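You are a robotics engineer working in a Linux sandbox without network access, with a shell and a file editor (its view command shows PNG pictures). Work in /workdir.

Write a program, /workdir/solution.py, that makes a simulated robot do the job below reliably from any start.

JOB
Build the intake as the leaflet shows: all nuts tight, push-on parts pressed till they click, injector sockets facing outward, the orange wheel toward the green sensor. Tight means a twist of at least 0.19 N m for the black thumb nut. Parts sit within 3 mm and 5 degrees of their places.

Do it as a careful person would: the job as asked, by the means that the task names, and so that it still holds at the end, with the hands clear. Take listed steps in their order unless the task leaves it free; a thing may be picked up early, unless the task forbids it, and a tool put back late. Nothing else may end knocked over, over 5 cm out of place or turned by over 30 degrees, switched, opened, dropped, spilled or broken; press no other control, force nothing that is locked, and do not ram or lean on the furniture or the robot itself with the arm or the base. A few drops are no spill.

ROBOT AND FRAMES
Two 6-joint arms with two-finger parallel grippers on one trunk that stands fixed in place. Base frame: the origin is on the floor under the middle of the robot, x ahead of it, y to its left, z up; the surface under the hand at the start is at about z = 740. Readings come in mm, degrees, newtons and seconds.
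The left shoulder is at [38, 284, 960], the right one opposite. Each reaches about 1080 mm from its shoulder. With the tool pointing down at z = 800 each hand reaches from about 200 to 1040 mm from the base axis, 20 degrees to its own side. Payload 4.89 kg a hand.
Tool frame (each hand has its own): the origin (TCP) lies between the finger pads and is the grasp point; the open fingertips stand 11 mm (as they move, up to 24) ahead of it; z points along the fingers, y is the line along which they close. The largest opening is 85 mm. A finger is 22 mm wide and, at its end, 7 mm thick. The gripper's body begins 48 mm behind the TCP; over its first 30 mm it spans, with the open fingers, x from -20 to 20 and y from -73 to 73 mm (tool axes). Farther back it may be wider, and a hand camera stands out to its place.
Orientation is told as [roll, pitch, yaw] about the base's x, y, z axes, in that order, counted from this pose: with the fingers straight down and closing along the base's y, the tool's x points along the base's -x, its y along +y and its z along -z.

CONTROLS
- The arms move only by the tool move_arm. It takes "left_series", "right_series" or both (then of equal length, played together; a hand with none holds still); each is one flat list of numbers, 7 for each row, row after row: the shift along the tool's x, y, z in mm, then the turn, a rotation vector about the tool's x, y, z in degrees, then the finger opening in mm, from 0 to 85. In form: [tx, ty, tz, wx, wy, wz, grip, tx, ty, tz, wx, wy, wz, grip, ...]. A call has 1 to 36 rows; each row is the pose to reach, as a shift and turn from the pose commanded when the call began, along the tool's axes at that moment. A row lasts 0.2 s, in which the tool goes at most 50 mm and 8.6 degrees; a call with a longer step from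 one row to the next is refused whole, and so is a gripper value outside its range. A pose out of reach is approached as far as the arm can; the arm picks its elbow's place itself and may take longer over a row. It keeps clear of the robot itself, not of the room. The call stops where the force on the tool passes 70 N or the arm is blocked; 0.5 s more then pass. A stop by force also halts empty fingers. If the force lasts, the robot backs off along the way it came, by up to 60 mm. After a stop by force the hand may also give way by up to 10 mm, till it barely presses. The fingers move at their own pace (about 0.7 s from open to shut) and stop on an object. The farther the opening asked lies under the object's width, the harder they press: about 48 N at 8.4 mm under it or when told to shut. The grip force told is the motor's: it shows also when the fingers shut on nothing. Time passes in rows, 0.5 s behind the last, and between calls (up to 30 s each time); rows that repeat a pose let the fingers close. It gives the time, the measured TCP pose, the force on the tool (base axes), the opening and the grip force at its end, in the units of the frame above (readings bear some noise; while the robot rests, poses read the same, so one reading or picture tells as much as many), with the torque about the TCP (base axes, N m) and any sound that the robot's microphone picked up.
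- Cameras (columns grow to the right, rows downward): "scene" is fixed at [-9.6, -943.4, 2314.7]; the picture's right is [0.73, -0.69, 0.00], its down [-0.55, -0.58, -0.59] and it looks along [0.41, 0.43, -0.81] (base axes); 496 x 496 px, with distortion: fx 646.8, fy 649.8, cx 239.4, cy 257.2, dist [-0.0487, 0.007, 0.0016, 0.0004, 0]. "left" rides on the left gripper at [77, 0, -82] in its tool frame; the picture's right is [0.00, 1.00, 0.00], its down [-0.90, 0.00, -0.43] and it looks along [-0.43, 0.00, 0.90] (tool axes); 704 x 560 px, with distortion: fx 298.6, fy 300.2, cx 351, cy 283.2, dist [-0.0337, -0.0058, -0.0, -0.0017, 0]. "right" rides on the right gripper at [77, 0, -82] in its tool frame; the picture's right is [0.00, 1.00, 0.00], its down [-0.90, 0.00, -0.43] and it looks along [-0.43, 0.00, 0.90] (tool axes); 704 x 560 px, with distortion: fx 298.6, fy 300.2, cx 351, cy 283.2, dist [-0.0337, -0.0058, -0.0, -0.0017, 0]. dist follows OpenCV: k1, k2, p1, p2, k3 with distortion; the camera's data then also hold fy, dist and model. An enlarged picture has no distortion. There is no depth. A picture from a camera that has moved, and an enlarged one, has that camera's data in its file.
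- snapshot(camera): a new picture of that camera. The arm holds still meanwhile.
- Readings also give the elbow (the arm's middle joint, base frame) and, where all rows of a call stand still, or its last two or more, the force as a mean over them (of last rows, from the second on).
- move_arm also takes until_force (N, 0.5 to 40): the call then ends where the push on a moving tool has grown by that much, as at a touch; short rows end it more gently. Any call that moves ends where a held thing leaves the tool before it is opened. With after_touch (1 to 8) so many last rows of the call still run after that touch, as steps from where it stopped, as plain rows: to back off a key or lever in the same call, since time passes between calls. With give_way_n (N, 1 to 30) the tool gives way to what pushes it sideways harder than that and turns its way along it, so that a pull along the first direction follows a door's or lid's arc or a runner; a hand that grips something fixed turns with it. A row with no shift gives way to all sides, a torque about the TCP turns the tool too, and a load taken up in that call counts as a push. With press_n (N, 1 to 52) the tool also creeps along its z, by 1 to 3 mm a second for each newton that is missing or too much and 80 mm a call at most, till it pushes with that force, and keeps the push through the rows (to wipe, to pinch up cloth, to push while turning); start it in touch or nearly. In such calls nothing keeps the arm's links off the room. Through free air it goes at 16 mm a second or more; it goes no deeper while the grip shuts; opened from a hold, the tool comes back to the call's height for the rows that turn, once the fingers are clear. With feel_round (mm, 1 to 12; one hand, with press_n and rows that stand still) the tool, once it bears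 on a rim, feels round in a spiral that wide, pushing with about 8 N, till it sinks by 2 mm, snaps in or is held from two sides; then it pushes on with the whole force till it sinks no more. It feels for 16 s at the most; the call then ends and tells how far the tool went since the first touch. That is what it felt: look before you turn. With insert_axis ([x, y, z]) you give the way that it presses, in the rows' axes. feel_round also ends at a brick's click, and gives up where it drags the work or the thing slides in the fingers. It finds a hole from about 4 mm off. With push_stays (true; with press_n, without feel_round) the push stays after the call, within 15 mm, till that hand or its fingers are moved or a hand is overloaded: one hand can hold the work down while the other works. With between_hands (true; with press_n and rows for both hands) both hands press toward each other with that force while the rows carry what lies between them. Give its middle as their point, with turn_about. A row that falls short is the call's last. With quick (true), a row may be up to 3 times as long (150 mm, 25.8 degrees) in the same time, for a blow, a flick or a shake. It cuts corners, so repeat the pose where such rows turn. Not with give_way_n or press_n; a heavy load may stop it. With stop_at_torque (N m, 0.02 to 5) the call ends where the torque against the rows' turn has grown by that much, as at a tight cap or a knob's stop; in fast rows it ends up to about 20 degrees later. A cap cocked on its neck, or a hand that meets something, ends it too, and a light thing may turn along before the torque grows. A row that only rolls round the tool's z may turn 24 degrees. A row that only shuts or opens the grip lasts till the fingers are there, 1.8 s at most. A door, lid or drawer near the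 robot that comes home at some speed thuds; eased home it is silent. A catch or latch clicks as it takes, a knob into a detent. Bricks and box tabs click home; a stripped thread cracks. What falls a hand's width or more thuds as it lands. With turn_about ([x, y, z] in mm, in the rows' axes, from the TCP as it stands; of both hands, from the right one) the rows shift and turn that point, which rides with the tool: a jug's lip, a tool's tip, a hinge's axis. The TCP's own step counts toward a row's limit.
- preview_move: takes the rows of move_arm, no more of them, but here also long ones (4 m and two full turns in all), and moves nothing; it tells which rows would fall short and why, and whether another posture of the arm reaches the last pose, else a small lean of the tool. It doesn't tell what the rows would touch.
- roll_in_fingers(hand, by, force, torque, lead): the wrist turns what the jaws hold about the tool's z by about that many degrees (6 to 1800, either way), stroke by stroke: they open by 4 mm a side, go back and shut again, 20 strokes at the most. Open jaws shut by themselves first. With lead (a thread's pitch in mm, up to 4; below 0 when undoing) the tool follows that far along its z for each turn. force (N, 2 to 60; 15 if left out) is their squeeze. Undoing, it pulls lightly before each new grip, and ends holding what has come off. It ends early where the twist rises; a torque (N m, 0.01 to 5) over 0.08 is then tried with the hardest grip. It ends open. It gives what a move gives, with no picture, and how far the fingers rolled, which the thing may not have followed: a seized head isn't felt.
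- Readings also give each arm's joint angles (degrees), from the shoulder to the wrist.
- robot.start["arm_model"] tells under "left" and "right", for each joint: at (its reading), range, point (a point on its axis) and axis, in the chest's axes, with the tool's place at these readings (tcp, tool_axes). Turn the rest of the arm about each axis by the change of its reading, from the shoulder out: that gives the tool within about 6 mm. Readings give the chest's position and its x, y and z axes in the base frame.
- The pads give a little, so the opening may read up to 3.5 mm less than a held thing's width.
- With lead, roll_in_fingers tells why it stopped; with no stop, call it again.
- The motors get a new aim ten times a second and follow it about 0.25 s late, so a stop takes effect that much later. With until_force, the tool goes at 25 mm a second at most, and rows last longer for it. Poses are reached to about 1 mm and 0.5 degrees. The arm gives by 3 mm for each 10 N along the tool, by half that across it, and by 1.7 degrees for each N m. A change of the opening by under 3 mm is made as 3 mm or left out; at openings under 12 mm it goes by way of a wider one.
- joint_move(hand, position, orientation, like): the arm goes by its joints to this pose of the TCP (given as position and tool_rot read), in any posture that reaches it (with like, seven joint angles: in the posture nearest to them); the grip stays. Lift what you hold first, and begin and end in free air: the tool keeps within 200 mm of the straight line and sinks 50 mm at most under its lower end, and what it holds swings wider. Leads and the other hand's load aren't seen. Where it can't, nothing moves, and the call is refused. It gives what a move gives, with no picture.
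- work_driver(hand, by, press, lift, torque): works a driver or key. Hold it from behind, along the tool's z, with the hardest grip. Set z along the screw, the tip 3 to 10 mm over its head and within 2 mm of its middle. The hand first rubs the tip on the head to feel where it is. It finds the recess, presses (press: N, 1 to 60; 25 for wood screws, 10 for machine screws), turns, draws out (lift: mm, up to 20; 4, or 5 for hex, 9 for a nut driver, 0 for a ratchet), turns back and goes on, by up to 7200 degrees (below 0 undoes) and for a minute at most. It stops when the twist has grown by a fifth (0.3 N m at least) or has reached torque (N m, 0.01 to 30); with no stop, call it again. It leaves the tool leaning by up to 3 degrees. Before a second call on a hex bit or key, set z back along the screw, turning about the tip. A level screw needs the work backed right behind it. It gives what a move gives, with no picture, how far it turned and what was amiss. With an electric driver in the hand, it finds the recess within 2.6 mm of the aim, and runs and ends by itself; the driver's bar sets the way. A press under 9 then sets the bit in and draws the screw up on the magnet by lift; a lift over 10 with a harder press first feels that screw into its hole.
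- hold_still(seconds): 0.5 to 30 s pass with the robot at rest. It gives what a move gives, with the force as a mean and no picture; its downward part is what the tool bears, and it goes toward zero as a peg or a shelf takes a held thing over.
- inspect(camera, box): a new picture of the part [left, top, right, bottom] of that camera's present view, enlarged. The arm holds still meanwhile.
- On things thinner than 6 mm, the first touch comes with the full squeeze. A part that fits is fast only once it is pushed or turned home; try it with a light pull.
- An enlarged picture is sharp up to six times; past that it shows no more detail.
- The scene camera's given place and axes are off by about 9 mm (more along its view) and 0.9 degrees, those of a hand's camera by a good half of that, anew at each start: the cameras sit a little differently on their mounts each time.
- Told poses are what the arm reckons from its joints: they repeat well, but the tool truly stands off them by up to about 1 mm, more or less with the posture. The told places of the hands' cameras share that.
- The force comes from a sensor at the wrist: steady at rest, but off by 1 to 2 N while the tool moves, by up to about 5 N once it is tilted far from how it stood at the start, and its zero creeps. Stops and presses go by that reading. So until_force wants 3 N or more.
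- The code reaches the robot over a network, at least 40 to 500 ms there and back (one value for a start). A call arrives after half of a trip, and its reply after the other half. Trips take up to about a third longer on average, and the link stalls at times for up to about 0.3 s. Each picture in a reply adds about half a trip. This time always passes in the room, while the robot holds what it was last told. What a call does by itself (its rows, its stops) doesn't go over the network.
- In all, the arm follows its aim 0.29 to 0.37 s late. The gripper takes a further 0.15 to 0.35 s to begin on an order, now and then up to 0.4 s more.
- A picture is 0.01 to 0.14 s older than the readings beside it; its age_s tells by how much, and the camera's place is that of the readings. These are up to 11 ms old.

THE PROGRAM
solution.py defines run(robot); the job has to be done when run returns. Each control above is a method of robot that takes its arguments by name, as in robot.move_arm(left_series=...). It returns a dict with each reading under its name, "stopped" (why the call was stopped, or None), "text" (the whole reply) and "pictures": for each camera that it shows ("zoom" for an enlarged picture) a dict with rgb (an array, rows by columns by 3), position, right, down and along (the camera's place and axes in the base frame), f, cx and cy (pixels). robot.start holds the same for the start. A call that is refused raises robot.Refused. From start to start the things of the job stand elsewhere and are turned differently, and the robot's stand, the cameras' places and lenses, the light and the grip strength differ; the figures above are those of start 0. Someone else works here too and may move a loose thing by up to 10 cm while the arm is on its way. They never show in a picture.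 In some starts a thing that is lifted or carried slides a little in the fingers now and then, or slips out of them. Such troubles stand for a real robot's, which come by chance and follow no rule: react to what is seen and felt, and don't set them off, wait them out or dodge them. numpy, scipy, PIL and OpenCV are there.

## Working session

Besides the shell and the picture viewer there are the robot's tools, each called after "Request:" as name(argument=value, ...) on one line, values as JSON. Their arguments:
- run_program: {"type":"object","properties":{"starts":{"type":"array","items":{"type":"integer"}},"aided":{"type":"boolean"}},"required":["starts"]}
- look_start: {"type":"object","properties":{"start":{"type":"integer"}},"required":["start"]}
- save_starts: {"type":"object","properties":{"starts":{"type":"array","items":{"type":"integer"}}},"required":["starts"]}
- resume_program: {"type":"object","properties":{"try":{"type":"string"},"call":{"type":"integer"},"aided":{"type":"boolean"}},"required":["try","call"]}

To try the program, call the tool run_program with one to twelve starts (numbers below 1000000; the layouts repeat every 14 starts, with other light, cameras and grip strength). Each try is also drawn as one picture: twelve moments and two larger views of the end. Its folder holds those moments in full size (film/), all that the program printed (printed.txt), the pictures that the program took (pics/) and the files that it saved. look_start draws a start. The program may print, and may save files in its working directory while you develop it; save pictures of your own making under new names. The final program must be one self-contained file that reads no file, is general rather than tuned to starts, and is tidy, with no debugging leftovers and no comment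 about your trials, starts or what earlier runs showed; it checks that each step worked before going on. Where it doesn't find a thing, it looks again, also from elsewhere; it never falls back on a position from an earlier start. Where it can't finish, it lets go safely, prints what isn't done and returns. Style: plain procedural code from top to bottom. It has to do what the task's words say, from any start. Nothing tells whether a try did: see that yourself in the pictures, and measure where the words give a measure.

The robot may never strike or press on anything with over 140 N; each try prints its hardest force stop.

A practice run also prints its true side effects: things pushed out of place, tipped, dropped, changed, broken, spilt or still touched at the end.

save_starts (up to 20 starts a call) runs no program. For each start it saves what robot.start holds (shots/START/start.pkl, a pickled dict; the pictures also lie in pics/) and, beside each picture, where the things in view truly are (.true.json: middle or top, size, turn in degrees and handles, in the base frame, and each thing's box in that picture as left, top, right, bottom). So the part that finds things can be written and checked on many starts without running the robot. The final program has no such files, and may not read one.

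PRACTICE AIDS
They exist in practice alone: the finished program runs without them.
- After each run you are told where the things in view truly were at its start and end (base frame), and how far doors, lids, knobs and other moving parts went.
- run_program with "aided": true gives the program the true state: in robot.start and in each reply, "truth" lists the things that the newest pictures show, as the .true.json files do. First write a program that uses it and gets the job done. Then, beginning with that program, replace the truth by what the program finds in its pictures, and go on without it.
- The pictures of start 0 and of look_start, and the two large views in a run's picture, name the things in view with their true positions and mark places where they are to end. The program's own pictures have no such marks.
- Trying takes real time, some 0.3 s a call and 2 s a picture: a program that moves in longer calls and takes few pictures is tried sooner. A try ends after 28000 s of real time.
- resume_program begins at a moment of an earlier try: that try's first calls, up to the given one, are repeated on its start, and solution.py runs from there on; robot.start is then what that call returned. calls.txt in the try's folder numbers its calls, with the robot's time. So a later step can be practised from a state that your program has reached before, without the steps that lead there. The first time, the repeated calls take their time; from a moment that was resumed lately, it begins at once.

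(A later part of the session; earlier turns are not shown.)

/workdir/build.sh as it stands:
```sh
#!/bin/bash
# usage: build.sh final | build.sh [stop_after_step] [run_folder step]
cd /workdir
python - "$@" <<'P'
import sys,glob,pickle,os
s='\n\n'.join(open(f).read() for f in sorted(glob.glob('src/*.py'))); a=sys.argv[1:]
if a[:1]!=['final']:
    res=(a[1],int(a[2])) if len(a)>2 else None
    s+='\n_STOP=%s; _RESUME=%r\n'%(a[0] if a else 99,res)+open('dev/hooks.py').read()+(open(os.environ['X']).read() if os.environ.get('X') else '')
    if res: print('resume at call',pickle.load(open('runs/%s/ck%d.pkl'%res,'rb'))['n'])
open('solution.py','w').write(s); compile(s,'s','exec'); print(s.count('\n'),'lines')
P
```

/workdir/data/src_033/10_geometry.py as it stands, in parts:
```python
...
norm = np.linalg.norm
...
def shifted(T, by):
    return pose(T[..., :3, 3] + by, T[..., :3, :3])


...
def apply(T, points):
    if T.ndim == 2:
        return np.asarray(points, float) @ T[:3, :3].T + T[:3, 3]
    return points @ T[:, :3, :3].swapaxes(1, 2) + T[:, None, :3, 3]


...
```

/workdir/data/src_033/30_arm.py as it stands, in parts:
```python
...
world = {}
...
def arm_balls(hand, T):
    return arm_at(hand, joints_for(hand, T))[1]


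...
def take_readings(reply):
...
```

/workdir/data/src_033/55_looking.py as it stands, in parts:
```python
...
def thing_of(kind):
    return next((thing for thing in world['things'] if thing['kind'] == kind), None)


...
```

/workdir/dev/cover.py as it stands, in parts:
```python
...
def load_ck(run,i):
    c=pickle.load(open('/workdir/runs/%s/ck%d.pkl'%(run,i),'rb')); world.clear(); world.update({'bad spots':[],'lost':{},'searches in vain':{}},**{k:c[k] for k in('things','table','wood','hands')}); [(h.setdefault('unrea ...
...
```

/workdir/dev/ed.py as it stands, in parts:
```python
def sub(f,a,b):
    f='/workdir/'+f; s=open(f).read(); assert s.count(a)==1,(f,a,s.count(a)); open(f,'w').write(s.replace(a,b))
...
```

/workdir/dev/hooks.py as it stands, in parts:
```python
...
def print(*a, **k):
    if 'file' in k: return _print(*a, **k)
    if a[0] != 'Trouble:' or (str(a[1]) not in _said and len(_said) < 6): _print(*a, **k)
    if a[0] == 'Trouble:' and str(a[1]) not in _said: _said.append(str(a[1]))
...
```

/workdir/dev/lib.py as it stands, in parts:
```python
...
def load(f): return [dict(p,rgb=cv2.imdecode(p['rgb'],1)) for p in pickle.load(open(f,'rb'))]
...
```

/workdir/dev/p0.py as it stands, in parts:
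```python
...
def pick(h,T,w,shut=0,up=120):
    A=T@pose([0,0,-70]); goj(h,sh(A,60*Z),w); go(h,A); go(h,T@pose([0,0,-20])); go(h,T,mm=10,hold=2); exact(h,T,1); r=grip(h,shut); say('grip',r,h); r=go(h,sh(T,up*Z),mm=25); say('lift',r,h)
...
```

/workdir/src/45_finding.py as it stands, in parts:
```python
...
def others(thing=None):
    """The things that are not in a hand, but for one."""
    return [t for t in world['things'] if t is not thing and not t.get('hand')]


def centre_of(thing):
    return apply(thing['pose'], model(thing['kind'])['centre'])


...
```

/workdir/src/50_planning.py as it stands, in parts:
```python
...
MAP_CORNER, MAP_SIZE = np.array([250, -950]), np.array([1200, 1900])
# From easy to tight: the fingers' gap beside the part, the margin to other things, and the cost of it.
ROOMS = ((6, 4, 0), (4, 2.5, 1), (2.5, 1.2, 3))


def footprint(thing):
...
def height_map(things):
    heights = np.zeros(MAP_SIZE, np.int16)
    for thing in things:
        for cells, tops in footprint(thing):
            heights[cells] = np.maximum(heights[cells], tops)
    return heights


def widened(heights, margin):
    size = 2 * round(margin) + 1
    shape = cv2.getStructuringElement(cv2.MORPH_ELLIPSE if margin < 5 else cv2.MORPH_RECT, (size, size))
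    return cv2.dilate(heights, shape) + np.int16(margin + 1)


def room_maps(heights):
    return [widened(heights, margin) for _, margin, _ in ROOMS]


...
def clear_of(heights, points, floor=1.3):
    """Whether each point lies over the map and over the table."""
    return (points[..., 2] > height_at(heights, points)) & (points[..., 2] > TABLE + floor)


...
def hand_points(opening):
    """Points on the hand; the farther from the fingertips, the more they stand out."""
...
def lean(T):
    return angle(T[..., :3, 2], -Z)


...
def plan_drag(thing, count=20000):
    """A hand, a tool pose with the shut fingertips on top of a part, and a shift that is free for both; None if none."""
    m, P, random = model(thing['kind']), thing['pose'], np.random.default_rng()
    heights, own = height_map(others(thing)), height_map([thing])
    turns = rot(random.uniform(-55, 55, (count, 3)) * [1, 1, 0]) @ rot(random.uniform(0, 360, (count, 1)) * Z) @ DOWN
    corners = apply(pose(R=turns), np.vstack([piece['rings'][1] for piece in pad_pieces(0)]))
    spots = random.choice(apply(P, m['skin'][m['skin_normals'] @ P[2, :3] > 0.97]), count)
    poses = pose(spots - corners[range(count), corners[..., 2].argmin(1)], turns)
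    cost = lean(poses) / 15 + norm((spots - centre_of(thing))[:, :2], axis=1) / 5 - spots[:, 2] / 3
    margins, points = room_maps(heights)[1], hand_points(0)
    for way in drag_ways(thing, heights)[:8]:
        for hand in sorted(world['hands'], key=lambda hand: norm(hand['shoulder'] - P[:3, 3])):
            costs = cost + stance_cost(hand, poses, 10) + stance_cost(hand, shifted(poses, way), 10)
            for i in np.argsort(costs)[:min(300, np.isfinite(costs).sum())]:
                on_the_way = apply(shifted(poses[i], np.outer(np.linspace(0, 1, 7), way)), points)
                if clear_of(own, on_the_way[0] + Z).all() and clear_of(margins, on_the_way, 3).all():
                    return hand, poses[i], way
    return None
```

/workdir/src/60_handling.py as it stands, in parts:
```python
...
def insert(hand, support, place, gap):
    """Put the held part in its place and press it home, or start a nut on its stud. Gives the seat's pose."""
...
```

```bash
cd /workdir && cat src/55_looking.py; cat dev/t_drag.py dev/cover.py
```

```text
# ---------------------------------------------------------------- looking around

def travel(hand, goal):
    rows = plan_way(hand, goal)
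    if rows is None:
        raise Trouble(f'the {hand["name"]} arm has no free way')
    glide(hand, rows)


def park(hand):
    goal = pose([440, 560 * hand['side'], TABLE + 330], DOWN)
    if norm((goal - hand['aim'])[:3, 3]) > 20:
        travel(hand, goal)


def take_view(hand, point=None, radius=0):
    """A picture from a hand's camera: all of it, or enlarged round a point."""
    if point is None:
        picture = world['robot'].snapshot(camera=hand['name'])['pictures'][hand['name']]
    else:
        lens, (x, y, z) = hand['lens'], apply(inv(hand['tool'] @ hand['mount']), point)
        size = np.array(lens['rgb'].shape[1::-1])
        half = size / size[1] * np.clip(lens['f'] * radius / max(z, 1), size[1] / 12, size[1] / 2)
        middle = np.clip(lens['f'] * np.array([x, y]) / max(z, 1) + [lens['cx'], lens['cy']], half, size - half)
        box = [int(v) for v in (*(middle - half), *(middle + half))]
        picture = world['robot'].inspect(camera=hand['name'], box=box)['pictures']['zoom']
    view, second = make_view(picture, hand), other(hand)
    view['grippers'] = [(gripper_pieces(round(min(85, hand['opening']))), view['tool']),
                        (gripper_pieces(round(min(85, second['opening']))) + WRIST_PIECES, second['tool'])]
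    return view


def calibrate(hand):
    """Find the camera's true place on the hand, at a narrow and at a wide opening of the fingers."""
    for _ in range(3):
        hand['mount'], qualities = CAMERA, []
        for opening, give, count in ((20, 4.5, 20000), (85, 0.4, 0)):
            set_grip(hand, opening)
            view = take_view(hand, apply(hand['tool'], 5 * Z), 50)
            hand['mount'], quality = camera_mount(dict(view, grippers=[]), min(85, hand['opening']), give, count)
            qualities.append(quality)
        if min(qualities) > 0.62:
            break
        move_straight(hand, shifted(hand['aim'], 40 * X))


def go_and_see(hands, points, distance, near=None, earlier=()):
    """Bring a camera to where it has the points in plain sight, and give its hand.

    If it can, it stays `near` a tool pose, or looks from another side than the `earlier` views did.
    """
    middle = points.mean(0)
    turns = pairs(np.concatenate([[np.eye(4)], pairs(spins(45), turn([[20, 0, 0], [35, 0, 0]]))]), spins(30) @ pose(R=DOWN))
    rays = apply(CAMERA, distance * unit([[0, 0, 1], [0, -0.4, 1]]))
    poses = pose(middle) @ pairs(turns, pose(-rays))
    sights = (poses @ CAMERA)[:, :3, 3] - middle
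    cost = 3 + ((angle(sights, Z) - 55 * bool(earlier)) / 25) ** 2 + (lean(poses) / 30) ** 2
    for view in earlier:
        cost += 10 * (angle(sights, view['camera'][:3, 3] - middle) < 45)
    if near is not None:
        close = np.array([shifted(near @ pose(-back * Z), up * Z) for back in (55, 85) for up in (10, 40)])
        cost = np.r_[np.arange(4) / 4, cost + norm(rotvec(inv(near) @ poses), axis=1) / 60]
        poses = np.concatenate([close, poses])
    heights, choices = widened(height_map(others()), 12), []
    for hand in hands:
        costs = cost + stance_cost(hand, poses, 0)
        free = [i for i in np.argsort(costs)[:150] if costs[i] < np.inf
                and clear_of(heights, apply(poses[i], hand_points(round(hand['grip']))), 8).all()]
        for i in free[:25]:
            eye = (poses[i] @ CAMERA)[:3, 3]
            covered = np.any([hidden(model(t['kind'])['solids'], apply(inv(t['pose']), points), apply(inv(t['pose']), eye))
                              for t in others() if norm(centre_of(t) - middle) > 8] + [points[:, 2] < 0], axis=0)
            choices.append((costs[i] + 15 * covered.mean(), hand, poses[i]))
    for _, hand, T in sorted(choices, key=lambda choice: choice[0])[:8]:
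        park(other(hand))
        rows = plan_way(hand, T)
        if rows:
            glide(hand, rows)
            return hand
    return None


def overview():
    """Pictures of the whole table from above."""
    views = []
    for hand in world['hands']:
        park(other(hand))
        set_grip(hand, 85)
        for x, y in ((520, 130), (780, 130), (800, 480), (520, 480)):
            travel(hand, pose([x, y * hand['side'], TABLE + 310], DOWN))
            views.append(take_view(hand))
    return views


def views_of(places, distance=230):
    views = []
    for place in places:
        hand = go_and_see(world['hands'], place + np.array([[0, -40, 0], [0, 0, 0], [0, 40, 0]]), distance)
        views += [take_view(hand)] if hand else []
    return views


def missing(kind):
    return KIT[kind] - sum(thing['kind'] == kind for thing in world['things'])


def add_things(kinds, views, rests=slice(None)):
    """Search the views for the things of these kinds that are still missing."""
    for kind in filter(missing, kinds):
        for merit, _, T in search(kind, views, others(), model(kind)['rests'][rests], 3 * missing(kind) + 2):
            if missing(kind) and merit > LEAST_MERIT.get(kind, 0.8) and overlap(kind, T, others()) < 5:
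                if not any(same_pose(kind, T, t['pose'], 16, 181) for t in world['things'] if t['kind'] == kind):
                    world['things'].append(dict(kind=kind, pose=T, loose=kind != 'base'))


def thing_of(kind):
    return next((thing for thing in world['things'] if thing['kind'] == kind), None)


def survey():
    """Find the table and all that lies on it; what the base hides is seen from behind it."""
    views = overview()
    world['table'] = find_table(views)
    add_things(list(KIT)[:5], views, slice(1))
    base = thing_of('base')
    if not base:
        raise Trouble('the base is not to be seen')
    views += views_of(apply(base['pose'], [[65, y, 5] for y in (140, 0, -140)]))
    base['pose'] = fit_resting('base', base['pose'], nearest_views(views, 'base', base['pose'], 4), others(base), 3)[0]
    leaflet = thing_of('leaflet')
    if leaflet:
        leaflet['pose'] = fit_leaflet(leaflet['pose'], views)
    for kind in KIT:
        add_things([kind], views, slice({'injector': 6, 'grey sensor': 2}.get(kind, 1)))
    add_things(KIT, views)
    for kind in filter(missing, KIT):
        check_doubtful(kind, search(kind, views, others(), model(kind)['rests'], 5))


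def check_doubtful(kind, found):
    """Have a close look at what might be a missing thing."""
    for merit, _, T in found[:3]:
        if missing(kind) and merit > 0.4:
            thing = dict(kind=kind, pose=T, loose=True)
            world['things'].append(thing)
            if not examine(thing):
                remove(thing)


def look_for(kind):
    """Search again for a missing thing: where it was last, all over the table, then closer and from other sides."""
    (x0, y0), (x1, y1) = world['table']
    wanted, lost, views = missing(kind), world['lost'].get(kind), []
    if lost:
        for _ in range(2):
            place = np.r_[centre_of(lost)[:2], TABLE + 20]
            hand = go_and_see(world['hands'], place + 60 * np.array([X, Y, -X, -Y]), 260, earlier=views)
            views += [take_view(hand)] if hand else []
        add_things([kind], views)
        if missing(kind) == wanted and views:
            found = best_first(search_near(lost, views, others(), 150) + search_perched(lost, views, others(), 130))
            check_doubtful(kind, [item for k, item in enumerate(found)
                                  if not any(same_pose(kind, item[2], T, 20, 181) for _, _, T in found[:k])])
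    for x in (None, x0 + 480, x0 + 290, x0 + 100):
        if missing(kind) == wanted:
            views = views_of([np.array([x, y, TABLE]) for y in np.linspace(y0 + 150, y1 - 150, 5)], 280) if x else overview()
            add_things([kind], views)
    world['searches in vain'][kind] = (world['searches in vain'].get(kind, 0) + 1) * (missing(kind) == wanted)


def look_for_missing():
    for kind in KIT:
        while missing(kind) and world['searches in vain'].get(kind, 0) < 2:
            look_for(kind)


def remove(thing):
    world['things'] = [t for t in world['things'] if t is not thing]


def lose(thing):
    remove(thing)
    world['lost'][thing['kind']] = thing


def is_gone(thing, view):
    """Whether a view shows clearly that a thing is no longer at its place on the table."""
    image = unexplained(view, others(thing))
    seen = np.mean(lookup(view, image, apply(thing['pose'], model(thing['kind'])['spots'])) != UNSEEN)
    poses = shifted(thing['pose'], np.array(list(itertools.product((-3, 0, 3), (-3, 0, 3), (0,)))))
    return (seen > 0.8 and norm(centre_of(thing) - view['camera'][:3, 3]) < 380
            and colour_scores(thing['kind'], poses, [view], [image]).max() < 0.05)


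def note_changes(view, skipped=None):
    """Follow the loose things that have been moved."""
    for thing in others(skipped):
        if thing['loose'] and thing['kind'] != 'leaflet' and is_gone(thing, view):
            found = search_near(thing, [view], others(thing), 130)
            if found and found[0][0] > LEAST_MERIT.get(thing['kind'], 0.8):
                thing['pose'] = found[0][2]
            else:
                lose(thing)


def examine(thing, leg=None):
    """Go and measure a loose thing from close by, from more sides while in doubt. Tells whether it was found."""
    kind, m, views, looks = thing['kind'], model(thing['kind']), [], 0
    hand, near = (leg['hand'], thing['pose'] @ leg['hold']) if leg else (None, None)
    for _ in range(6):
        before, target = centre_of(thing), (apply(thing['pose'], m['spots'][:30]), 150 + m['radius'] / 2, near, views)
        hand = hand and go_and_see([hand], *target) or go_and_see(world['hands'], *target)
        if not hand:
            break
        wide, near, looks = take_view(hand), None, looks + 1
        note_changes(wide, thing)
        views += [take_view(hand, before, m['radius'] + 22), wide][:1 + (m['radius'] > 60)]
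        known, perched = others(thing), not at_rest(kind, thing['pose'])
        found = search_near(thing, views, known, 18)
        if perched or not found or found[0][1] < GOOD_FIT:
            moved = [item for item in search_near(thing, [wide], known, 130) if not same_pose(kind, item[2], thing['pose'], 20, 181)]
            found = best_first(found + moved + (search_perched(thing, views, known, 25) if perched or looks > 1 else []))
        if found and found[0][0] > LEAST_MERIT.get(kind, 0.8):
            merit, quality, thing['pose'] = found[0]
            rival = max([0] + [other_merit for other_merit, _, T in found if not same_pose(kind, T, thing['pose'], 5, 20)])
            perched = not at_rest(kind, thing['pose'])
            if norm(centre_of(thing) - before) > 20:
                views, looks = [], 0
            elif quality > GOOD_FIT and merit > rival + 0.15 and looks > perched or looks >= 3:
                thing['pose'] = (fit_perched if perched else fit_resting)(kind, thing['pose'], views, known, 1)[0]
                return True
        elif looks >= 2:
            break
    return False
exec(open('/workdir/dev/cover.py').read().split("if __name__")[0])
exec(open('/workdir/dev/sv.py').read().split("if __name__")[0].split('\n',2)[2])
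load_ck('033_start72',3); V,F=stream('033_start72'); i=max(V); world['things']=V[i]['things']
thing=[t for t in world['things'] if t['kind']=='injector' and t['loose']][0]
import os; os.makedirs('runs/x72',exist_ok=True)
c=pickle.load(open('runs/033_start72/ck3.pkl','rb')); c['things']=pickle.loads(pickle.dumps(V[i]['things'])); c['n']=221
for t in c['things']: t['tries']=1
pickle.dump(c,open('runs/x72/ck3.pkl','wb'))
print(drag_ways(thing,height_map(others(thing))))
for k in range(3):
    t0=time.process_time(); p=plan_drag(thing); print(p and (p[0]['name'],p[1][:3,3],p[1][:3,2],lean(p[1]),p[2],joints_for(p[0],p[1])),time.process_time()-t0)
thing['pose']=shifted(thing['pose'],p[2]); print(follow(thing,seats_of(3)))
# planner coverage: cover.py n_per_case [kind ...]
exec(open('/workdir/dev/lib.py').read())
STEP={'injector':3,'rail':4,'nut':12,'silver trumpet':7,'blue trumpet':8,'cover':11,'grey sensor':14,'green sensor':15,'restrictor':16,'throttle':17,'filter':18}
def load_ck(run,i):
    c=pickle.load(open('/workdir/runs/%s/ck%d.pkl'%(run,i),'rb')); world.clear(); world.update({'bad spots':[],'lost':{},'searches in vain':{}},**{k:c[k] for k in('things','table','wood','hands')}); [(h.setdefault('unreached',[]),h.setdefault('told mount',CAMERA)) for h in world['hands']]
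def seats_of(i):
    kind,carrier,at=STEPS[i]; return thing_of(carrier)['pose']@pose(at)@spins(15 if kind in ROUND else 180 if kind=='grey sensor' else 360)
def follow(thing,seats):
    out=''
    for _ in range(5):
        leg=route_for(thing,seats)
        if not leg: return out+'X'
        out+=leg['hand']['name'][0]+'*'*(not any(np.array_equal(leg['hold'],G) for G in holds(thing['kind'])[0]))+'H'*('second' in leg)
        if leg['last']: return out
        thing['pose']=leg['goal']
    return out+'?'
if __name__=='__main__':
  rng=np.random.default_rng(1); runs=['017_start%d'%s for s in (22,26,28,15,24,21,27)]; STEP['injector']=2
  for kind in sys.argv[2:] or STEP:
    for r,rest in zip(RESTS.get(kind,[UPRIGHT]),model(kind)['rests']):
        res=[]; t0=time.process_time()
        for k in range(int(sys.argv[1])):
            i=STEP[kind]+(k%2)*(kind=='nut'); load_ck(runs[k%len(runs)],i)
            thing=[t for t in world['things'] if t['kind']==kind and t['loose']][0]; c=centre_of(thing)*[1,1,0]+TABLE*Z
            while 1:
                T=pose(c+np.r_[rng.uniform(-100,100,2),0],rot(rng.uniform(0,360)*Z))@rest
                if overlap(kind,T,others(thing))<0 and on_table(T[:3,3],30) and clear_of(height_map(others(thing)),apply(T,model(kind)['skin'])+Z,0).all(): break
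            thing['pose']=T; s=follow(thing,seats_of(i)); res.append(s+(str(T[:2,3].round()) if 'X' in s else ''))
        print(kind,r,' '.join(res),'%.1fs'%((time.process_time()-t0)/len(res)),flush=True)
```

```bash
cd /workdir && cat > dev/x7.py <<'E'

_LIMIT = 1500
_rdy = None
def run(robot, _r=run):
    global recover
    _rec = recover; first = [1]
    def recover():
        if first:
            first.pop(); take_readings(robot.start)
            for h in world['hands']: h.update(aim=h['tool'], grip=h['opening'], held=None)
        _rec()
    _r(robot)
E
X=dev/x7.py ./build.sh 3 x72 3; sed -n 215,225p runs/033_start72/calls.txt | cut -c1-150
```

```text
resume at call 221
2191 lines
215 450.4 s inspect
216 453.8 s move_arm
217 453.9 s snapshot
218 454.2 s inspect
219 457.5 s move_arm
220 457.7 s snapshot
221 457.9 s inspect
222 465.1 s move_arm
223 466.6 s move_arm
```

Request:
resume_program(try="033_start72", call=221)

```text
start 72: the program ran to its end; ended at 605 s after 72 calls; force stops 0; side effects: none; picture: runs/034_start72/film.png
truly, at the start (base frame, mm): red fuel rail middle [830.0, 109.0, 754.0], turned -177.0 degrees; carbon plenum cover middle [717.0, -137.0, 769.0], turned -98.0 degrees; short silver trumpet middle [950.0, -711.0, 758.0], turned -126.0 degrees; long blue trumpet middle [890.0, -381.0, 767.0], turned 132.0 degrees; long blue trumpet middle [762.0, -397.0, 767.0], turned -117.0 degrees; short silver trumpet middle [923.0, -605.0, 758.0], turned 108.0 degrees; fuel injector middle [653.0, 142.0, 748.0], turned -95.0 degrees; fuel injector middle [936.0, 250.0, 748.0], turned -84.0 degrees; fuel injector middle [798.0, 339.0, 748.0], turned 22.0 degrees; fuel injector middle [1010.0, -23.0, 748.0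], turned 70.0 degrees; black thumb nut middle [830.0, 262.0, 747.0], turned -84.0 degrees; black thumb nut middle [677.0, 216.0, 747.0], turned 42.0 degrees; black thumb nut middle [614.0, -101.0, 747.0], turned 147.0 degrees; black thumb nut middle [731.0, 207.0, 747.0], turned -161.0 degrees; grey pressure sensor middle [893.0, -484.0, 750.0], turned 30.0 degrees; green temperature sensor middle [852.0, -549.0, 749.0], turned 35.0 degrees
truly, at the end (base frame, mm): red fuel rail middle [831.0, 108.0, 754.0], turned -177.0 degrees; carbon plenum cover middle [717.0, -137.0, 769.0], turned -98.0 degrees; short silver trumpet middle [950.0, -711.0, 758.0], turned -126.0 degrees; long blue trumpet middle [890.0, -381.0, 767.0], turned 132.0 degrees; long blue trumpet middle [762.0, -397.0, 767.0], turned -117.0 degrees; short silver trumpet middle [923.0, -605.0, 758.0], turned 108.0 degrees; fuel injector middle [825.0, -74.0, 782.0], turned -90.0 degrees; fuel injector middle [825.0, -202.0, 782.0], turned -90.0 degrees; fuel injector middle [825.0, -138.0, 782.0], turned -90.0 degrees; fuel injector middle [825.0, -266.0, 782.0], turned -90.0 degrees; black thumb nut middle [830.0, 262.0, 747.0], turned -84.0 degrees; black thumb nut middle [677.0, 216.0, 747.0], turned 42.0 degrees; black thumb nut middle [614.0, -101.0, 747.0], turned 147.0 degrees; black thumb nut middle [731.0, 207.0, 747.0], turned -161.0 degrees; grey pressure sensor middle [893.0, -484.0, 750.0], turned 30.0 degrees; green temperature sensor middle [852.0, -549.0, 749.0], turned 35.0 degrees
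Trouble: the injector cannot be taken from where it lies
```

```bash
cd /workdir; ls runs | tail -3; cut -c1-220 runs/034_start72/log.txt | head -120
```

```text
033_start73
034_start72
x72
 221    0.0  === STEP 3 injector cpu 1
 221    0.0  route_for injector[1056.   -1.  748.] arr
 221    0.0  examine injector[1056.   -1.  748.] None
 224  460.1   search injector [224] 7 1.35(0.81)@1056,-1,748/90 1.33(0.80)@1056,-1,748/90 1.33(0.83)@1056,-1,748/90 1.23(0.83)@1055,-1,748/90 0.96(0.41)@1056,8,748/91
 224  460.1   fit injector v [224] q0.81 [-0.  0.  0.] [ 0. -0.  0.]
 224  460.1   fit injector v [224] q0.80 [ 0. -0.  0.] [-0. -0. -0.]
 224  460.1   -> True
 224  460.1  route_for injector[1056.   -1.  748.] arr
 224  460.1  drag injector[1056.   -1.  748.]
 224  460.1   plan_drag injector[1056.   -1.  748.]
 224  460.1    -> (left,[1037.4   -3.1  776.9]l57,[-20.5  56.4   0. ])
 228  474.9   REPLY move_arm {'the left forearm leant on something, up to 33 N': '', 'hardest press of base, trunk or arm so far': '33 N'}
 229  477.0   REPLY move_arm {'the left forearm leant on something, up to 72 N': '', 'hardest press of base, trunk or arm so far': '33 N'}
 229  477.0  TROUBLE the injector cannot be taken from where it lies
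 229  477.0  === STEP 3 injector cpu 3
 229  477.0  route_for injector[1056.   -1.  748.] arr
 229  477.0  examine injector[1056.   -1.  748.] None
 230  483.1   REPLY move_arm {'hardest press of base, trunk or arm so far': '33 N'}
 231  486.2   REPLY move_arm {'hardest press of base, trunk or arm so far': '33 N'}
 233  486.2   search injector [233] 9 1.24(0.80)@1055,-1,748/90 1.24(0.80)@1056,-1,748/90 1.24(0.80)@1055,-1,748/90 1.21(0.80)@1056,-1,748/90 1.13(0.74)@1054,0,749/88
 233  486.2   fit injector v [233] q0.80 [-0.  0.  0.] [0. 0. 0.]
 233  486.2   fit injector v [233] q0.80 [-0.  0.  0.] [0. 0. 0.]
 233  486.2   -> True
 233  486.2  route_for injector[1055.   -1.  748.] arr
 233  486.2  drag injector[1055.   -1.  748.]
 233  486.2   plan_drag injector[1055.   -1.  748.]
 233  486.2    -> (left,[1037.4    8.5  779.1]l53,[-20.5  56.4   0. ])
 234  494.3   REPLY move_arm {'hardest press of base, trunk or arm so far': '33 N'}
 235  497.0   REPLY move_arm {'hardest press of base, trunk or arm so far': '33 N'}
 236  499.2   REPLY move_arm {'stopped': "stopped in row 6 (left hand): the force on the tool changed by as much as was asked; the commanded pose now lies on the row's line, as far along as the tool got", 'hardest press 
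 237  502.8   REPLY move_arm {'hardest press of base, trunk or arm so far': '33 N'}
 238  504.4   REPLY move_arm {'hardest press of base, trunk or arm so far': '33 N'}
 238  504.4  TROUBLE the injector cannot be taken from where it lies
 238  504.4  === STEP 3 injector cpu 6
 238  504.4  route_for injector[1035.   55.  748.] arr
 238  504.4   -> leg[left w52 (6, 4, 0) last=False cost12.1]
 239  507.4  REPLY move_arm {'hardest press of base, trunk or arm so far': '33 N'}
 239  507.4  examine injector[1035.   55.  748.] leg[left w52 (6, 4, 0) last=False cost12.1]
 240  510.9   REPLY move_arm {'hardest press of base, trunk or arm so far': '33 N'}
 242  510.9   search injector [242] 11 1.36(0.80)@1035,52,748/90 1.35(0.79)@1035,52,748/90 1.34(0.79)@1035,52,748/90 1.34(0.77)@1034,52,748/90 1.18(0.67)@1033,52,748/91
 242  510.9   fit injector v [242] q0.79 [0. 0. 0.] [-0.  0.  0.]
 242  510.9   fit injector v [242] q0.80 [-0.  0.  0.] [ 0. -0.  0.]
 242  510.9   -> True
 242  510.9  route_for injector[1035.   52.  748.] arr
 242  510.9   -> leg[left w52 (6, 4, 0) last=False cost12.2]
 242  510.9  come_over injector[1035.   52.  748.] leg[left w52 (6, 4, 0) last=False cost12.2]
 243  515.3   REPLY move_arm {'hardest press of base, trunk or arm so far': '33 N'}
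 244  515.3   fit injector v [244] q0.81 [ 0.4 -0.2  0.1] [ 0.  0. -0.]
 244  515.3  pick_up injector[1036.   52.  748.] leg[left w52 (6, 4, 0) last=False cost12.2]
 244  515.3   grasp left injector[1036.   52.  748.] [1019.7   51.4  762.2]l39 52.00
 245  517.5    REPLY move_arm {'hardest press of base, trunk or arm so far': '33 N'}
 246  519.9    REPLY move_arm {'hardest press of base, trunk or arm so far': '33 N'}
 246  519.9    grip 0 -> 52.0 force 60.3
 247  521.4   REPLY move_arm {'hardest press of base, trunk or arm so far': '33 N'}
 247  521.4  put_down left [914.9 259.  748.5]l90 6
 248  525.2   REPLY move_arm {'hardest press of base, trunk or arm so far': '33 N'}
 249  525.2   look_at_held left
 250  525.2    fit injector v [250] q0.87 [ 0.6 -0.   0.1] [-0.   0.  -0.1]
 250  525.2    fit injector v [250] q0.87 [ 0.7 -0.  -0. ] [-0.  -0.9 -0.1]
 250  525.2    fit injector v [250] q0.00 [0. 0. 0.] [-0. -0.  0.]
 250  525.2    fit injector v [250] q0.87 [ 0. -0. -0.] [-0.  0.  0.]
 251  527.1   REPLY move_arm {'hardest press of base, trunk or arm so far': '33 N'}
 252  530.2   REPLY move_arm {'stopped': "stopped in row 12 (left hand): the force on the tool changed by as much as was asked; the commanded pose now lies on the row's line, as far along as the tool got", 'hardest press
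 253  531.4   REPLY move_arm {'stopped': "stopped in row 3 (left hand): the force on the tool changed by as much as was asked; the commanded pose now lies on the row's line, as far along as the tool got", 'hardest press 
 254  533.6   REPLY move_arm {'hardest press of base, trunk or arm so far': '33 N'}
 255  535.1   REPLY move_arm {'hardest press of base, trunk or arm so far': '33 N'}
 255  535.1  route_for injector[921. 285. 748.] arr
 255  535.1   -> leg[left w17 (6, 4, 0) last=True H cost4.7]
 256  537.8  REPLY move_arm {'hardest press of base, trunk or arm so far': '33 N'}
 256  537.8  examine injector[921. 285. 748.] leg[left w17 (6, 4, 0) last=True H cost4.7]
 257  542.0   REPLY move_arm {'hardest press of base, trunk or arm so far': '33 N'}
 259  542.0   search injector [259] 8 1.43(0.86)@919,286,748/90 1.43(0.85)@919,286,748/90 1.43(0.85)@919,286,748/90 1.40(0.83)@919,286,748/89 1.00(0.40)@919,293,748/92
 259  542.0   fit injector v [259] q0.86 [-0.  0. -0.] [ 0.  -0.1  0. ]
 259  542.0   fit injector v [259] q0.86 [ 0.  0. -0.] [ 0. -0. -0.]
 259  542.0   -> True
 259  542.0  route_for injector[919. 286. 748.] arr
 259  542.0   -> leg[left w17 (6, 4, 0) last=True H cost4.7]
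 259  542.0  come_over injector[919. 286. 748.] leg[left w17 (6, 4, 0) last=True H cost4.7]
 260  545.6   REPLY move_arm {'hardest press of base, trunk or arm so far': '33 N'}
 261  545.6   fit injector v [261] q0.82 [ 0.  -0.1 -0. ] [0.  0.  0.1]
 261  545.6  pick_up injector[919. 285. 748.] leg[left w17 (6, 4, 0) last=True H cost4.7]
 261  545.6   grasp left injector[919. 285. 748.] [913.7 268.5 766.8]l1 17.00
 262  548.1    REPLY move_arm {'hardest press of base, trunk or arm so far': '33 N'}
 263  550.5    REPLY move_arm {'hardest press of base, trunk or arm so far': '33 N'}
 263  550.5    grip 0 -> 16.8 force 61.5
 264  552.0   REPLY move_arm {'hardest press of base, trunk or arm so far': '33 N'}
 264  552.0  hand_over left leg[right w17 None last=None cost2.1]
 265  557.7   REPLY move_arm {'hardest press of base, trunk or arm so far': '33 N'}
 266  559.0   REPLY move_arm {'hardest press of base, trunk or arm so far': '33 N'}
 266  559.0   look_at_held left
 267  559.0    fit injector v [267] q0.81 [-0.5 -0.1 -0.7] [-0.  -0.3  0. ]
 267  559.0    fit injector v [267] q0.81 [-0.5 -0.1 -0.8] [-0.1 -0.5  0. ]
 267  559.0    fit injector v [267] q0.70 [-0.2  0.  -0.1] [ 5.9 -0.   0. ]
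 267  559.0    fit injector v [267] q0.83 [ 0.2 -0.   0. ] [-0.3 -0.  -0. ]
 268  561.2   REPLY move_arm {'hardest press of base, trunk or arm so far': '33 N'}
 269  566.4   REPLY move_arm {'hardest press of base, trunk or arm so far': '33 N'}
 270  568.2   REPLY move_arm {'hardest press of base, trunk or arm so far': '33 N'}
 271  568.2   fit injector v [271] q0.90 [ 0.2  0.2 -0.5] [-0.3  0.   4. ]
 272  569.6   REPLY move_arm {'hardest press of base, trunk or arm so far': '33 N'}
 272  569.6   grasp right injector[716.  88. 901.] [713.4  78.3 921.2]l31 17.00
 273  572.0    REPLY move_arm {'hardest press of base, trunk or arm so far': '33 N'}
 274  574.1    REPLY move_arm {'hardest press of base, trunk or arm so far': '33 N'}
 274  574.1    grip 0 -> 16.8 force 61.4
 275  576.3   REPLY move_arm {'hardest press of base, trunk or arm so far': '33 N'}
 276  578.5   REPLY move_arm {'hardest press of base, trunk or arm so far': '33 N'}
 277  582.4   REPLY move_arm {'hardest press of base, trunk or arm so far': '33 N'}
 277  582.4  insert right base[ 873. -170.  786.] [-78. -96.  16.]l180 6
 277  582.4   line_up right base[ 873. -170.  786.] [-78. -96.  16.]l180 True
 278  588.1    REPLY move_arm {'hardest press of base, trunk or arm so far': '33 N'}
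 279  589.4    REPLY move_arm {'hardest press of base, trunk or arm so far': '33 N'}
 279  589.4    look_at_held right
 280  589.4     fit injector v [280] q0.84 [1.4 0.1 0.7] [-0.2  0.1 -1.5]
 280  589.4     fit injector v [280] q0.84 [1.9 0.1 0.2] [-0.1  0.3 -0.5]
 280  589.4     fit injector v [280] q0.77 [-0.1  0.1 -0.1] [ 0.   0.  -0.2]
 280  589.4     fit injector v [280] q0.85 [ 0.1 -0.   0. ] [-0.   0.   0.1]
 281  589.4    fit base v [281, 280] q0.62 [ 0.3  0.  -0.1] [-0.1  0.1  0.1]
 281  589.4   press right [ 831.3 -265.9  805.3]l1 42
 282  591.3    REPLY move_arm {'hardest press of base, trunk or arm so far': '33 N'}
 283  593.2    REPLY move_arm {'stopped': "stopped in row 5 (right hand): the force on the tool changed by as much as was asked; the commanded pose now lies on the row's line, as far along as the tool got", 'hardest pres
 284  594.4    REPLY move_arm {'hardest press of base, trunk or arm so far': '33 N'}
```

```bash
cd /workdir && grep -l "leant" runs/*/log.txt | head -20; grep -h "leant" runs/0[23]*/log.txt | cut -c1-200 | head; python - <<'E'
exec(open('/workdir/dev/cover.py').read().split("if __name__")[0])
import pickle
f=open('runs/034_start72/views.pkl','rb'); v=pickle.load(f)
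load_ck('x72',3)
for t in world['things']: print(t['kind'], centre_of(t).round(), end='; ')
print(); print(world['table'])
E
grep -n "^22[5-9]\|^23[0-7]" runs/034_start72/calls.txt | head -20; ls runs/034_start72 runs/034_start72/film
```

```text
runs/034_start72/log.txt
 228  474.9   REPLY move_arm {'the left forearm leant on something, up to 33 N': '', 'hardest press of base, trunk or arm so far': '33 N'}
 229  477.0   REPLY move_arm {'the left forearm leant on something, up to 72 N': '', 'hardest press of base, trunk or arm so far': '33 N'}
base [ 873. -170.  786.]; leaflet [1159. -172.  872.]; cover [ 716. -137.  769.]; holder [867. 175. 747.]; rail [829. 109. 754.]; blue trumpet [ 889. -380.  767.]; blue trumpet [ 761. -397.  767.]; filter [ 791. -626.  767.]; injector [825. -74. 782.]; injector [ 825. -202.  782.]; injector [ 825. -138.  782.]; green sensor [ 850. -548.  749.]; restrictor [1009. -521.  764.]; throttle [ 694. -616.  758.]; silver trumpet [ 922. -604.  758.]; silver trumpet [ 949. -711.  758.]; grey sensor [ 892. -484.  750.]; nut [730. 206. 748.]; nut [676. 215. 748.]; nut [828. 262. 748.]; nut [ 613. -102.  748.]; injector [1056.   -1.  748.]; 
[[ 600. -815.]
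 [1295.  480.]]
225:225 464.6 s move_arm
226:226 470.2 s move_arm
227:227 472.9 s move_arm
228:228 474.9 s move_arm
229:229 477.0 s move_arm
230:230 483.1 s move_arm
231:231 486.2 s move_arm
232:232 486.3 s snapshot
233:233 486.6 s inspect
234:234 494.3 s move_arm
235:235 497.0 s move_arm
236:236 499.2 s move_arm
237:237 502.8 s move_arm
runs/034_start72:
calls.txt
ck3.pkl
ck4.pkl
film
film.png
log.txt
pics
printed.txt
solution.py
views.pkl

runs/034_start72/film:
00_0s.png
01_25s.png
02_62s.png
03_115s.png
04_147s.png
05_175s.png
06_220s.png
07_261s.png
08_329s.png
09_413s.png
10_486s.png
11_605s.png
```

View /workdir/runs/034_start72/film.png

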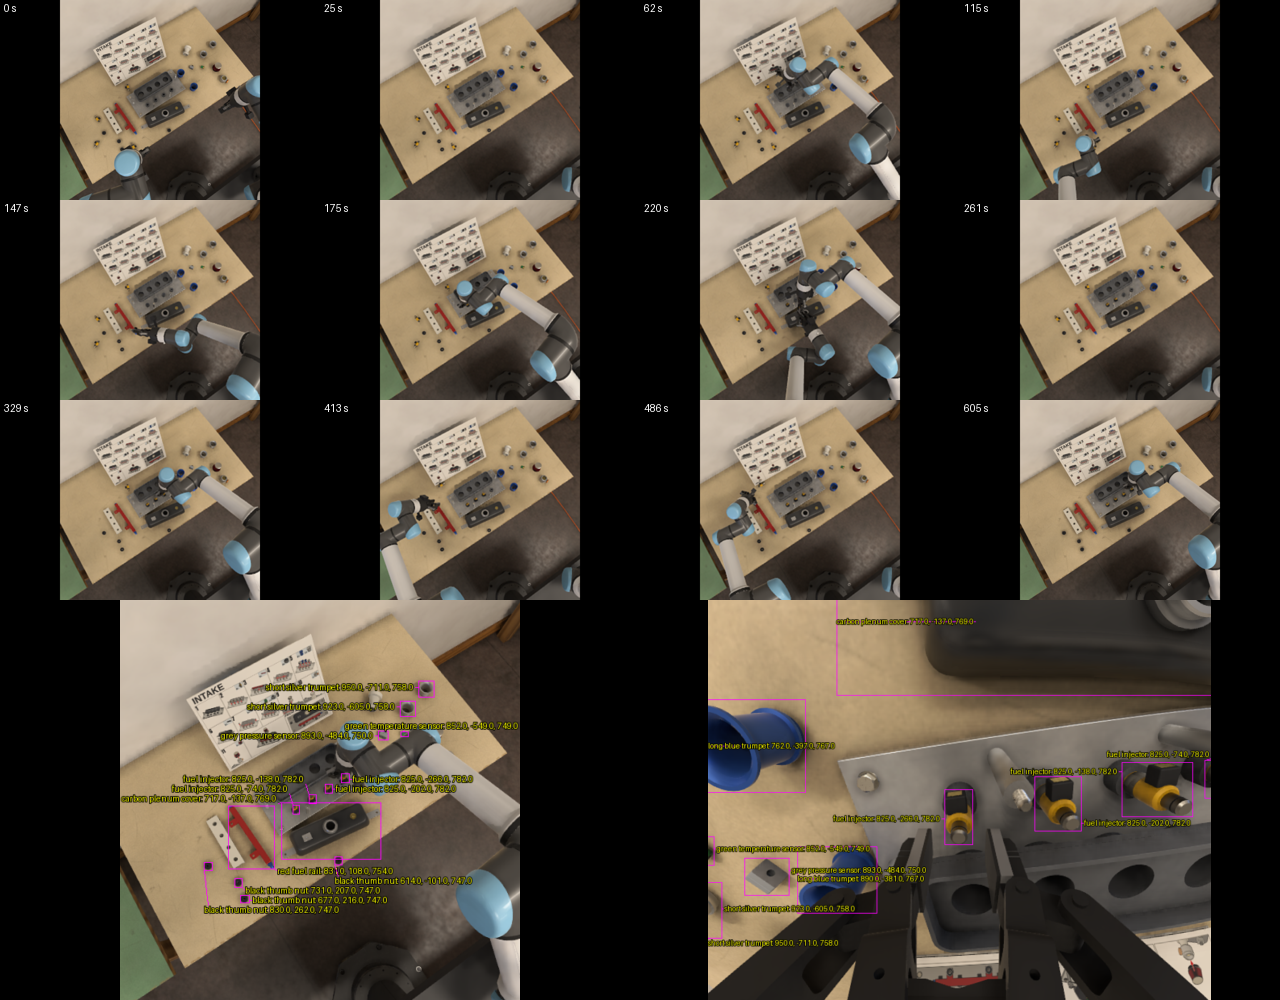

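```bash
cd /workdir && cat > dev/t_lean.py <<'E'
exec(open('/workdir/dev/cover.py').read().split("if __name__")[0])
load_ck('x72',3)
thing=[t for t in world['things'] if t['kind']=='injector' and t['loose']][0]
H=height_map(others(thing)); xs,ys=np.nonzero(H); P=np.c_[xs+MAP_CORNER[0],ys+MAP_CORNER[1],H[xs,ys]]
for k in range(8):
    h,T,w=plan_drag(thing); b=arm_balls(h,T)
    out=[]
    for i in (4,5,6,7):
        d=norm(P-b[i],axis=1); out.append('%d:%s d%.0f'%(i,b[i].round(),d.min()))
    print(T[:3,3].round(1),'%.0f'%lean(T),*out)
rail=thing_of('rail'); print(height_map([rail]).max(), height_map([thing_of('holder')]).max())
E
python dev/t_lean.py; grep -n "WRIST_PIECES" -A4 src/20_shapes.py | head -20; grep -n "room_at\|room_maps\|tall" src/*.py | cut -c1-170
```

```text
[1035.5    4.3  777.9] 50 4:[731. 271. 891.] d146 5:[841. 246. 857.] d102 6:[812. 115. 857.] d91 7:[876. 101. 932.] d158
[1040.   -18.8  780.3] 47 4:[ 733. -268.  905.] d104 5:[ 844. -243.  874.] d59 6:[ 814. -112.  874.] d44 7:[882. -97. 946.] d138
[1038.8    8.3  779.3] 52 4:[729. 266. 885.] d139 5:[838. 240. 849.] d95 6:[808. 110. 849.] d83 7:[869.  96. 928.] d152
[1038.5   11.1  779.3] 52 4:[732. 280. 887.] d147 5:[842. 257. 852.] d97 6:[815. 126. 852.] d88 7:[878. 113. 929.] d162
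[1040.5  -18.3  780.6] 46 4:[ 733. -260.  907.] d103 5:[ 844. -234.  879.] d62 6:[ 813. -104.  879.] d48 7:[882. -87. 950.] d143
[1036.9    1.1  777.5] 56 4:[721. 238. 867.] d115 5:[828. 209. 830.] d77 6:[793.  80. 830.] d63 7:[847.  65. 913.] d128
[1037.5    0.8  778.1] 55 4:[725. 254. 871.] d122 5:[833. 227. 833.] d82 6:[800.  97. 833.] d66 7:[856.  83. 915.] d137
[1036.5    0.9  778. ] 53 4:[723. 238. 878.] d125 5:[831. 209. 843.] d90 6:[795.  80. 843.] d76 7:[853.  64. 923.] d134
767 754
126:WRIST_PIECES = (lathe('dark', [(-190, 41), (-80, 38), (-70, 30)]) + block('dark', (-57, -35), (-20, 20), (-125, -83))
127-                + block('dark', (35, 75), (-7, 7), (-124, -93)) + block('dark', (64, 102), (-15, 15), (-113, -75)))
128-
129-
130-@functools.lru_cache(None)
src/50_planning.py:39:def room_maps(heights):
src/50_planning.py:63:def room_at(T, width, maps):
src/50_planning.py:78:def way_is_clear(hand, poses, heights, tall):
src/50_planning.py:83:    if not in_range(joints, 5).all() or not clear_of(tall, balls[:, :9]).all():
src/50_planning.py:108:    heights, tall = widened(plain, 12), widened(plain, 65)
src/50_planning.py:112:        rises.append([way for way in ways if way_is_clear(hand, [way[-1]] * 2, heights, tall)])
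src/50_planning.py:120:            if in_range(joints_for(hand, np.array(stations)), 5).all() and way_is_clear(hand, [up[-1]] + across, heights, tall):
src/50_planning.py:230:    rooms = [(i, room_at(T[i], widths[i], maps)) for i in np.flatnonzero((cost < np.inf) & (lean(T) < 63) & (abs(T[:, 2, 1]) < 0.62))]
src/50_planning.py:253:        room = room_at(T[upright[k]], pick['width'], maps)
src/50_planning.py:278:    heights, tall = (widened(height_map(others()), margin) for margin in (35, 80))
src/50_planning.py:281:        if arm_gap(a[:, None], b, 8).min() > 75 and clear_of(tall, np.array([a, b])[:, :, :9], 80).all():
src/50_planning.py:346:    maps = room_maps(heights)
src/50_planning.py:391:    margins, points = room_maps(heights)[1], hand_points(0)
src/60_handling.py:171:    leg = carry(options, seat[None], room_maps(height_map(others(thing))), most_lean)
src/60_handling.py:289:    maps = room_maps(heights)
src/60_handling.py:297:            if cost[i] < np.inf and room_at(T[i], hand['width'], maps):
```

```bash
cd /workdir && cp -r src data/src_034 && python - <<'E'
import sys; sys.path.insert(0,'dev')
from ed import *
f='src/50_planning.py'
sub(f,"""ROOMS = ((6, 4, 0), (4, 2.5, 1), (2.5, 1.2, 3))
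""","""ROOMS = ((6, 4, 0), (4, 2.5, 1), (2.5, 1.2, 3))
ARM_MARGIN = 68
""")
sub(f,"""    return [widened(heights, margin) for _, margin, _ in ROOMS]
""",'''    """A map for the hand in each of the ROOMS, and one for the arm."""
    return [widened(heights, margin) for _, margin, _ in ROOMS] + [widened(heights, ARM_MARGIN)]
''')
sub(f,'''def room_at(T, width, maps):
    """The easiest of the ROOMS in which the fingers can come down round a part and shut; None if none."""
    if clear_of(maps[-1], apply(T, hand_points(round(width)))).all():
''','''def arm_is_clear(hand, poses, tall):
    """Whether the arm's links stay over the table and over the arm's map."""
    return clear_of(tall, arm_balls(hand, poses)[..., :8, :], ARM_MARGIN).all()


def room_at(hand, T, width, maps):
    """The easiest of the ROOMS in which the fingers can come down round a part and shut; None if none."""
    if clear_of(maps[-2], apply(T, hand_points(round(width)))).all() and arm_is_clear(hand, T, maps[-1]):
''')
sub(f,"not clear_of(tall, balls[:, :9]).all():","not clear_of(tall, balls[:, :9], ARM_MARGIN).all():")
sub(f,"widened(plain, 12), widened(plain, 65)","widened(plain, 12), widened(plain, ARM_MARGIN)")
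sub(f,"room_at(T[i], widths[i], maps)) for i in np.flatnonzero((cost < np.inf) & (lean(T) < 63) & (abs(T[:, 2, 1]) < 0.62))]",
      "room_at(hand, T[i], widths[i], maps)) for i in np.flatnonzero((cost < np.inf) & (lean(T) < 63) & (abs(T[:, 2, 1]) < 0.62))]")
sub(f,"room_at(T[upright[k]], pick['width'], maps)","room_at(pick['hand'], T[upright[k]], pick['width'], maps)")
sub(f,"margins, points = room_maps(heights)[1], hand_points(0)","maps, points = room_maps(heights), hand_points(0)")
sub(f,"""                on_the_way = apply(shifted(poses[i], np.outer(np.linspace(0, 1, 7), way)), points)
                if clear_of(own, on_the_way[0] + Z).all() and clear_of(margins, on_the_way, 3).all():
                    return hand, poses[i], way
""","""                path = shifted(poses[i], np.outer(np.linspace(0, 1, 7), way))
                if clear_of(own, apply(poses[i], points) + Z).all() and arm_is_clear(hand, path, maps[-1]):
                    if clear_of(maps[1], apply(path, points), 3).all():
                        return hand, poses[i], way
""")
sub('src/60_handling.py',"room_at(T[i], hand['width'], maps)","room_at(hand, T[i], hand['width'], maps)")
f='src/55_looking.py'
sub(f,"    heights, choices = widened(height_map(others()), 12), []\n","    heights, tall = (widened(height_map(others()), margin) for margin in (12, ARM_MARGIN))\n    choices = []\n")
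sub(f,"if costs[i] < np.inf\n                and clear_of","if costs[i] < np.inf and arm_is_clear(hand, poses[i], tall)\n                and clear_of")
E
cat dev/lib.py; python dev/t_lean.py; python dev/t_drag.py | tail -5
```

```text
import glob,pickle,time,sys
for f in sorted(glob.glob('/workdir/src/*.py')): exec(compile(open(f).read(),f,'exec'))
np.set_printoptions(precision=2,suppress=True,linewidth=170)
REF={**pickle.load(open('/workdir/data/ref_a.pkl','rb')),**pickle.load(open('/workdir/data/ref_b.pkl','rb'))}
def load(f): return [dict(p,rgb=cv2.imdecode(p['rgb'],1)) for p in pickle.load(open(f,'rb'))]
def sheet(ims,n,f='/workdir/v/a.png'):
    h=max(i.shape[0] for i in ims); w=max(i.shape[1] for i in ims)
    ims=[np.pad(i,((0,h-i.shape[0]),(0,w-i.shape[1]),(0,0))) for i in ims]; ims+=[ims[0]*0]*(-len(ims)%n)
    cv2.imwrite(f,np.vstack([np.hstack(ims[k:k+n]) for k in range(0,len(ims),n)]))
def bright(rgb,g=.7): return np.ascontiguousarray((255*(rgb[...,::-1]/255.)**g).astype('u1'))
def draw(im,view,m,T,col=(0,255,0),known=(),r=12):
    e=visible_edges(m,T,view,known)
    for u,v in project(view,apply(T,e[:,0])): cv2.circle(im,(int(u*16),int(v*16)),r,col,-1,cv2.LINE_AA,4)
import json
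world={}
MOUNTS=pickle.load(open('/workdir/data/mounts.pkl','rb'))
NAMES={'red fuel rail':'rail','carbon plenum cover':'cover','short silver trumpet':'silver trumpet','long blue trumpet':'blue trumpet','fuel injector':'injector','black thumb nut':'nut','grey pressure sensor':'grey sensor','green temperature sensor':'green sensor'}
def truth(n):
    out=[]
    for c in ('scene','left','right'):
        for t in json.load(open(f'/workdir/shots/{n}/pics/000_{c}.true.json'))['things']:
            if not any(norm(np.subtract(t['centre'],o['centre']))<2 for o in out): out.append(t)
    return out
def survey_views(n,tags=('survey',),low=False):
    V=[]
    for p in load(f'/workdir/data/s{n}.pkl'):
        if p['tag'] in tags and (low or p['position'][2]>1050):
            h=p['hand']; v=make_view(p,{'mount':MOUNTS[n,h],'told mount':CAMERA}); v['grippers']=[(gripper_pieces(85),v['tool'])]; V.append(v)
    return V
PAL=np.array([(120,190,230),(60,100,130),(0,0,0),(90,80,80),(170,160,160),(255,255,255),(0,0,255),(30,0,110),(255,60,0),(0,160,0),(0,255,255),(0,130,255),(0,150,150),(120,200,120),(90,80,80),(255,0,255)],'u1')
def overlay(v,known,scale=1):
    im=bright(v['rgb'],.8)
    if scale!=1: im=cv2.resize(im,None,fx=scale,fy=scale,interpolation=cv2.INTER_CUBIC); v=dict(v,f=v['f']*scale,centre=(v['centre']+.5)*scale-.5,rgb=im)
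    for t in known: draw(im,v,model(t['kind']),t['pose'],known=[k for k in known if k is not t],r=10)
    return im
def crop(v,P,rad,px=280):
    c=project(v,np.array(P,float)); r=rad*v['f']/((P-v['camera'][:3,3])@v['camera'][:3,2]); s=px/2/r
    M=np.array([[s,0,px/2-s*c[0]],[0,s,px/2-s*c[1]]]); w=dict(v,rgb=cv2.warpAffine(v['rgb'],M,(px,px),flags=cv2.INTER_CUBIC),f=v['f']*s,centre=M@np.r_[v['centre'],1]); w.pop('tone',0)
    w['shades']=cv2.warpAffine(shades(v),M,(px,px),flags=cv2.INTER_NEAREST); return w
[1041.     5.4  779. ] 52 4:[729. 255. 881.] d132 5:[838. 228. 848.] d97 6:[806.  98. 848.] d81 7:[866.  83. 927.] d144
[1040.3    4.4  779.9] 50 4:[732. 261. 890.] d142 5:[843. 235. 861.] d108 6:[813. 105. 861.] d94 7:[877.  90. 937.] d154
[1040.     8.4  778.4] 54 4:[727. 263. 877.] d130 5:[836. 237. 840.] d86 6:[805. 107. 840.] d73 7:[863.  93. 920.] d145
[1037.1   -0.2  777.8] 49 4:[730. 252. 891.] d140 5:[840. 224. 861.] d110 6:[807.  94. 861.] d94 7:[872.  78. 936.] d148
[1038.1   -0.2  778.1] 54 4:[726. 250. 876.] d125 5:[834. 222. 841.] d91 6:[801.  92. 841.] d74 7:[859.  77. 921.] d138
[1038.6    5.4  779.7] 47 4:[736. 270. 898.] d153 5:[848. 245. 872.] d118 6:[819. 114. 872.] d106 7:[887.  99. 944.] d165
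[1037.8    4.6  779.3] 51 4:[732. 271. 889.] d145 5:[843. 247. 857.] d102 6:[814. 116. 857.] d91 7:[878. 102. 933.] d158
[1040.8   16.5  777.4] 50 4:[729. 262. 890.] d143 5:[838. 236. 856.] d102 6:[808. 106. 856.] d89 7:[870.  91. 932.] d152
767 754
 [ -0.   -60.     0.  ]]
('left', array([1038.4 ,   -0.44,  779.09]), array([ 0.71, -0.32, -0.63]), np.float64(50.895985176115), array([-20.52,  56.38,   0.  ]), array([ 14.21,  90.31,  14.95, 155.69,  82.05, -71.15])) 0.34477871700000007
('left', array([1038.  ,    5.13,  778.5 ]), array([ 0.73, -0.37, -0.58]), np.float64(54.71693772034558), array([-20.52,  56.38,   0.  ]), array([ 13.2 ,  89.49,  19.32, 162.75,  78.9 , -64.98])) 0.25060224899999994
('left', array([1034.88,    2.05,  778.29]), array([ 0.63, -0.41, -0.66]), np.float64(48.755071212748064), array([-20.52,  56.38,   0.  ]), array([ 12.49,  89.  ,  16.17, 152.1 ,  74.87, -96.27])) 0.2593642089999999
llH
```

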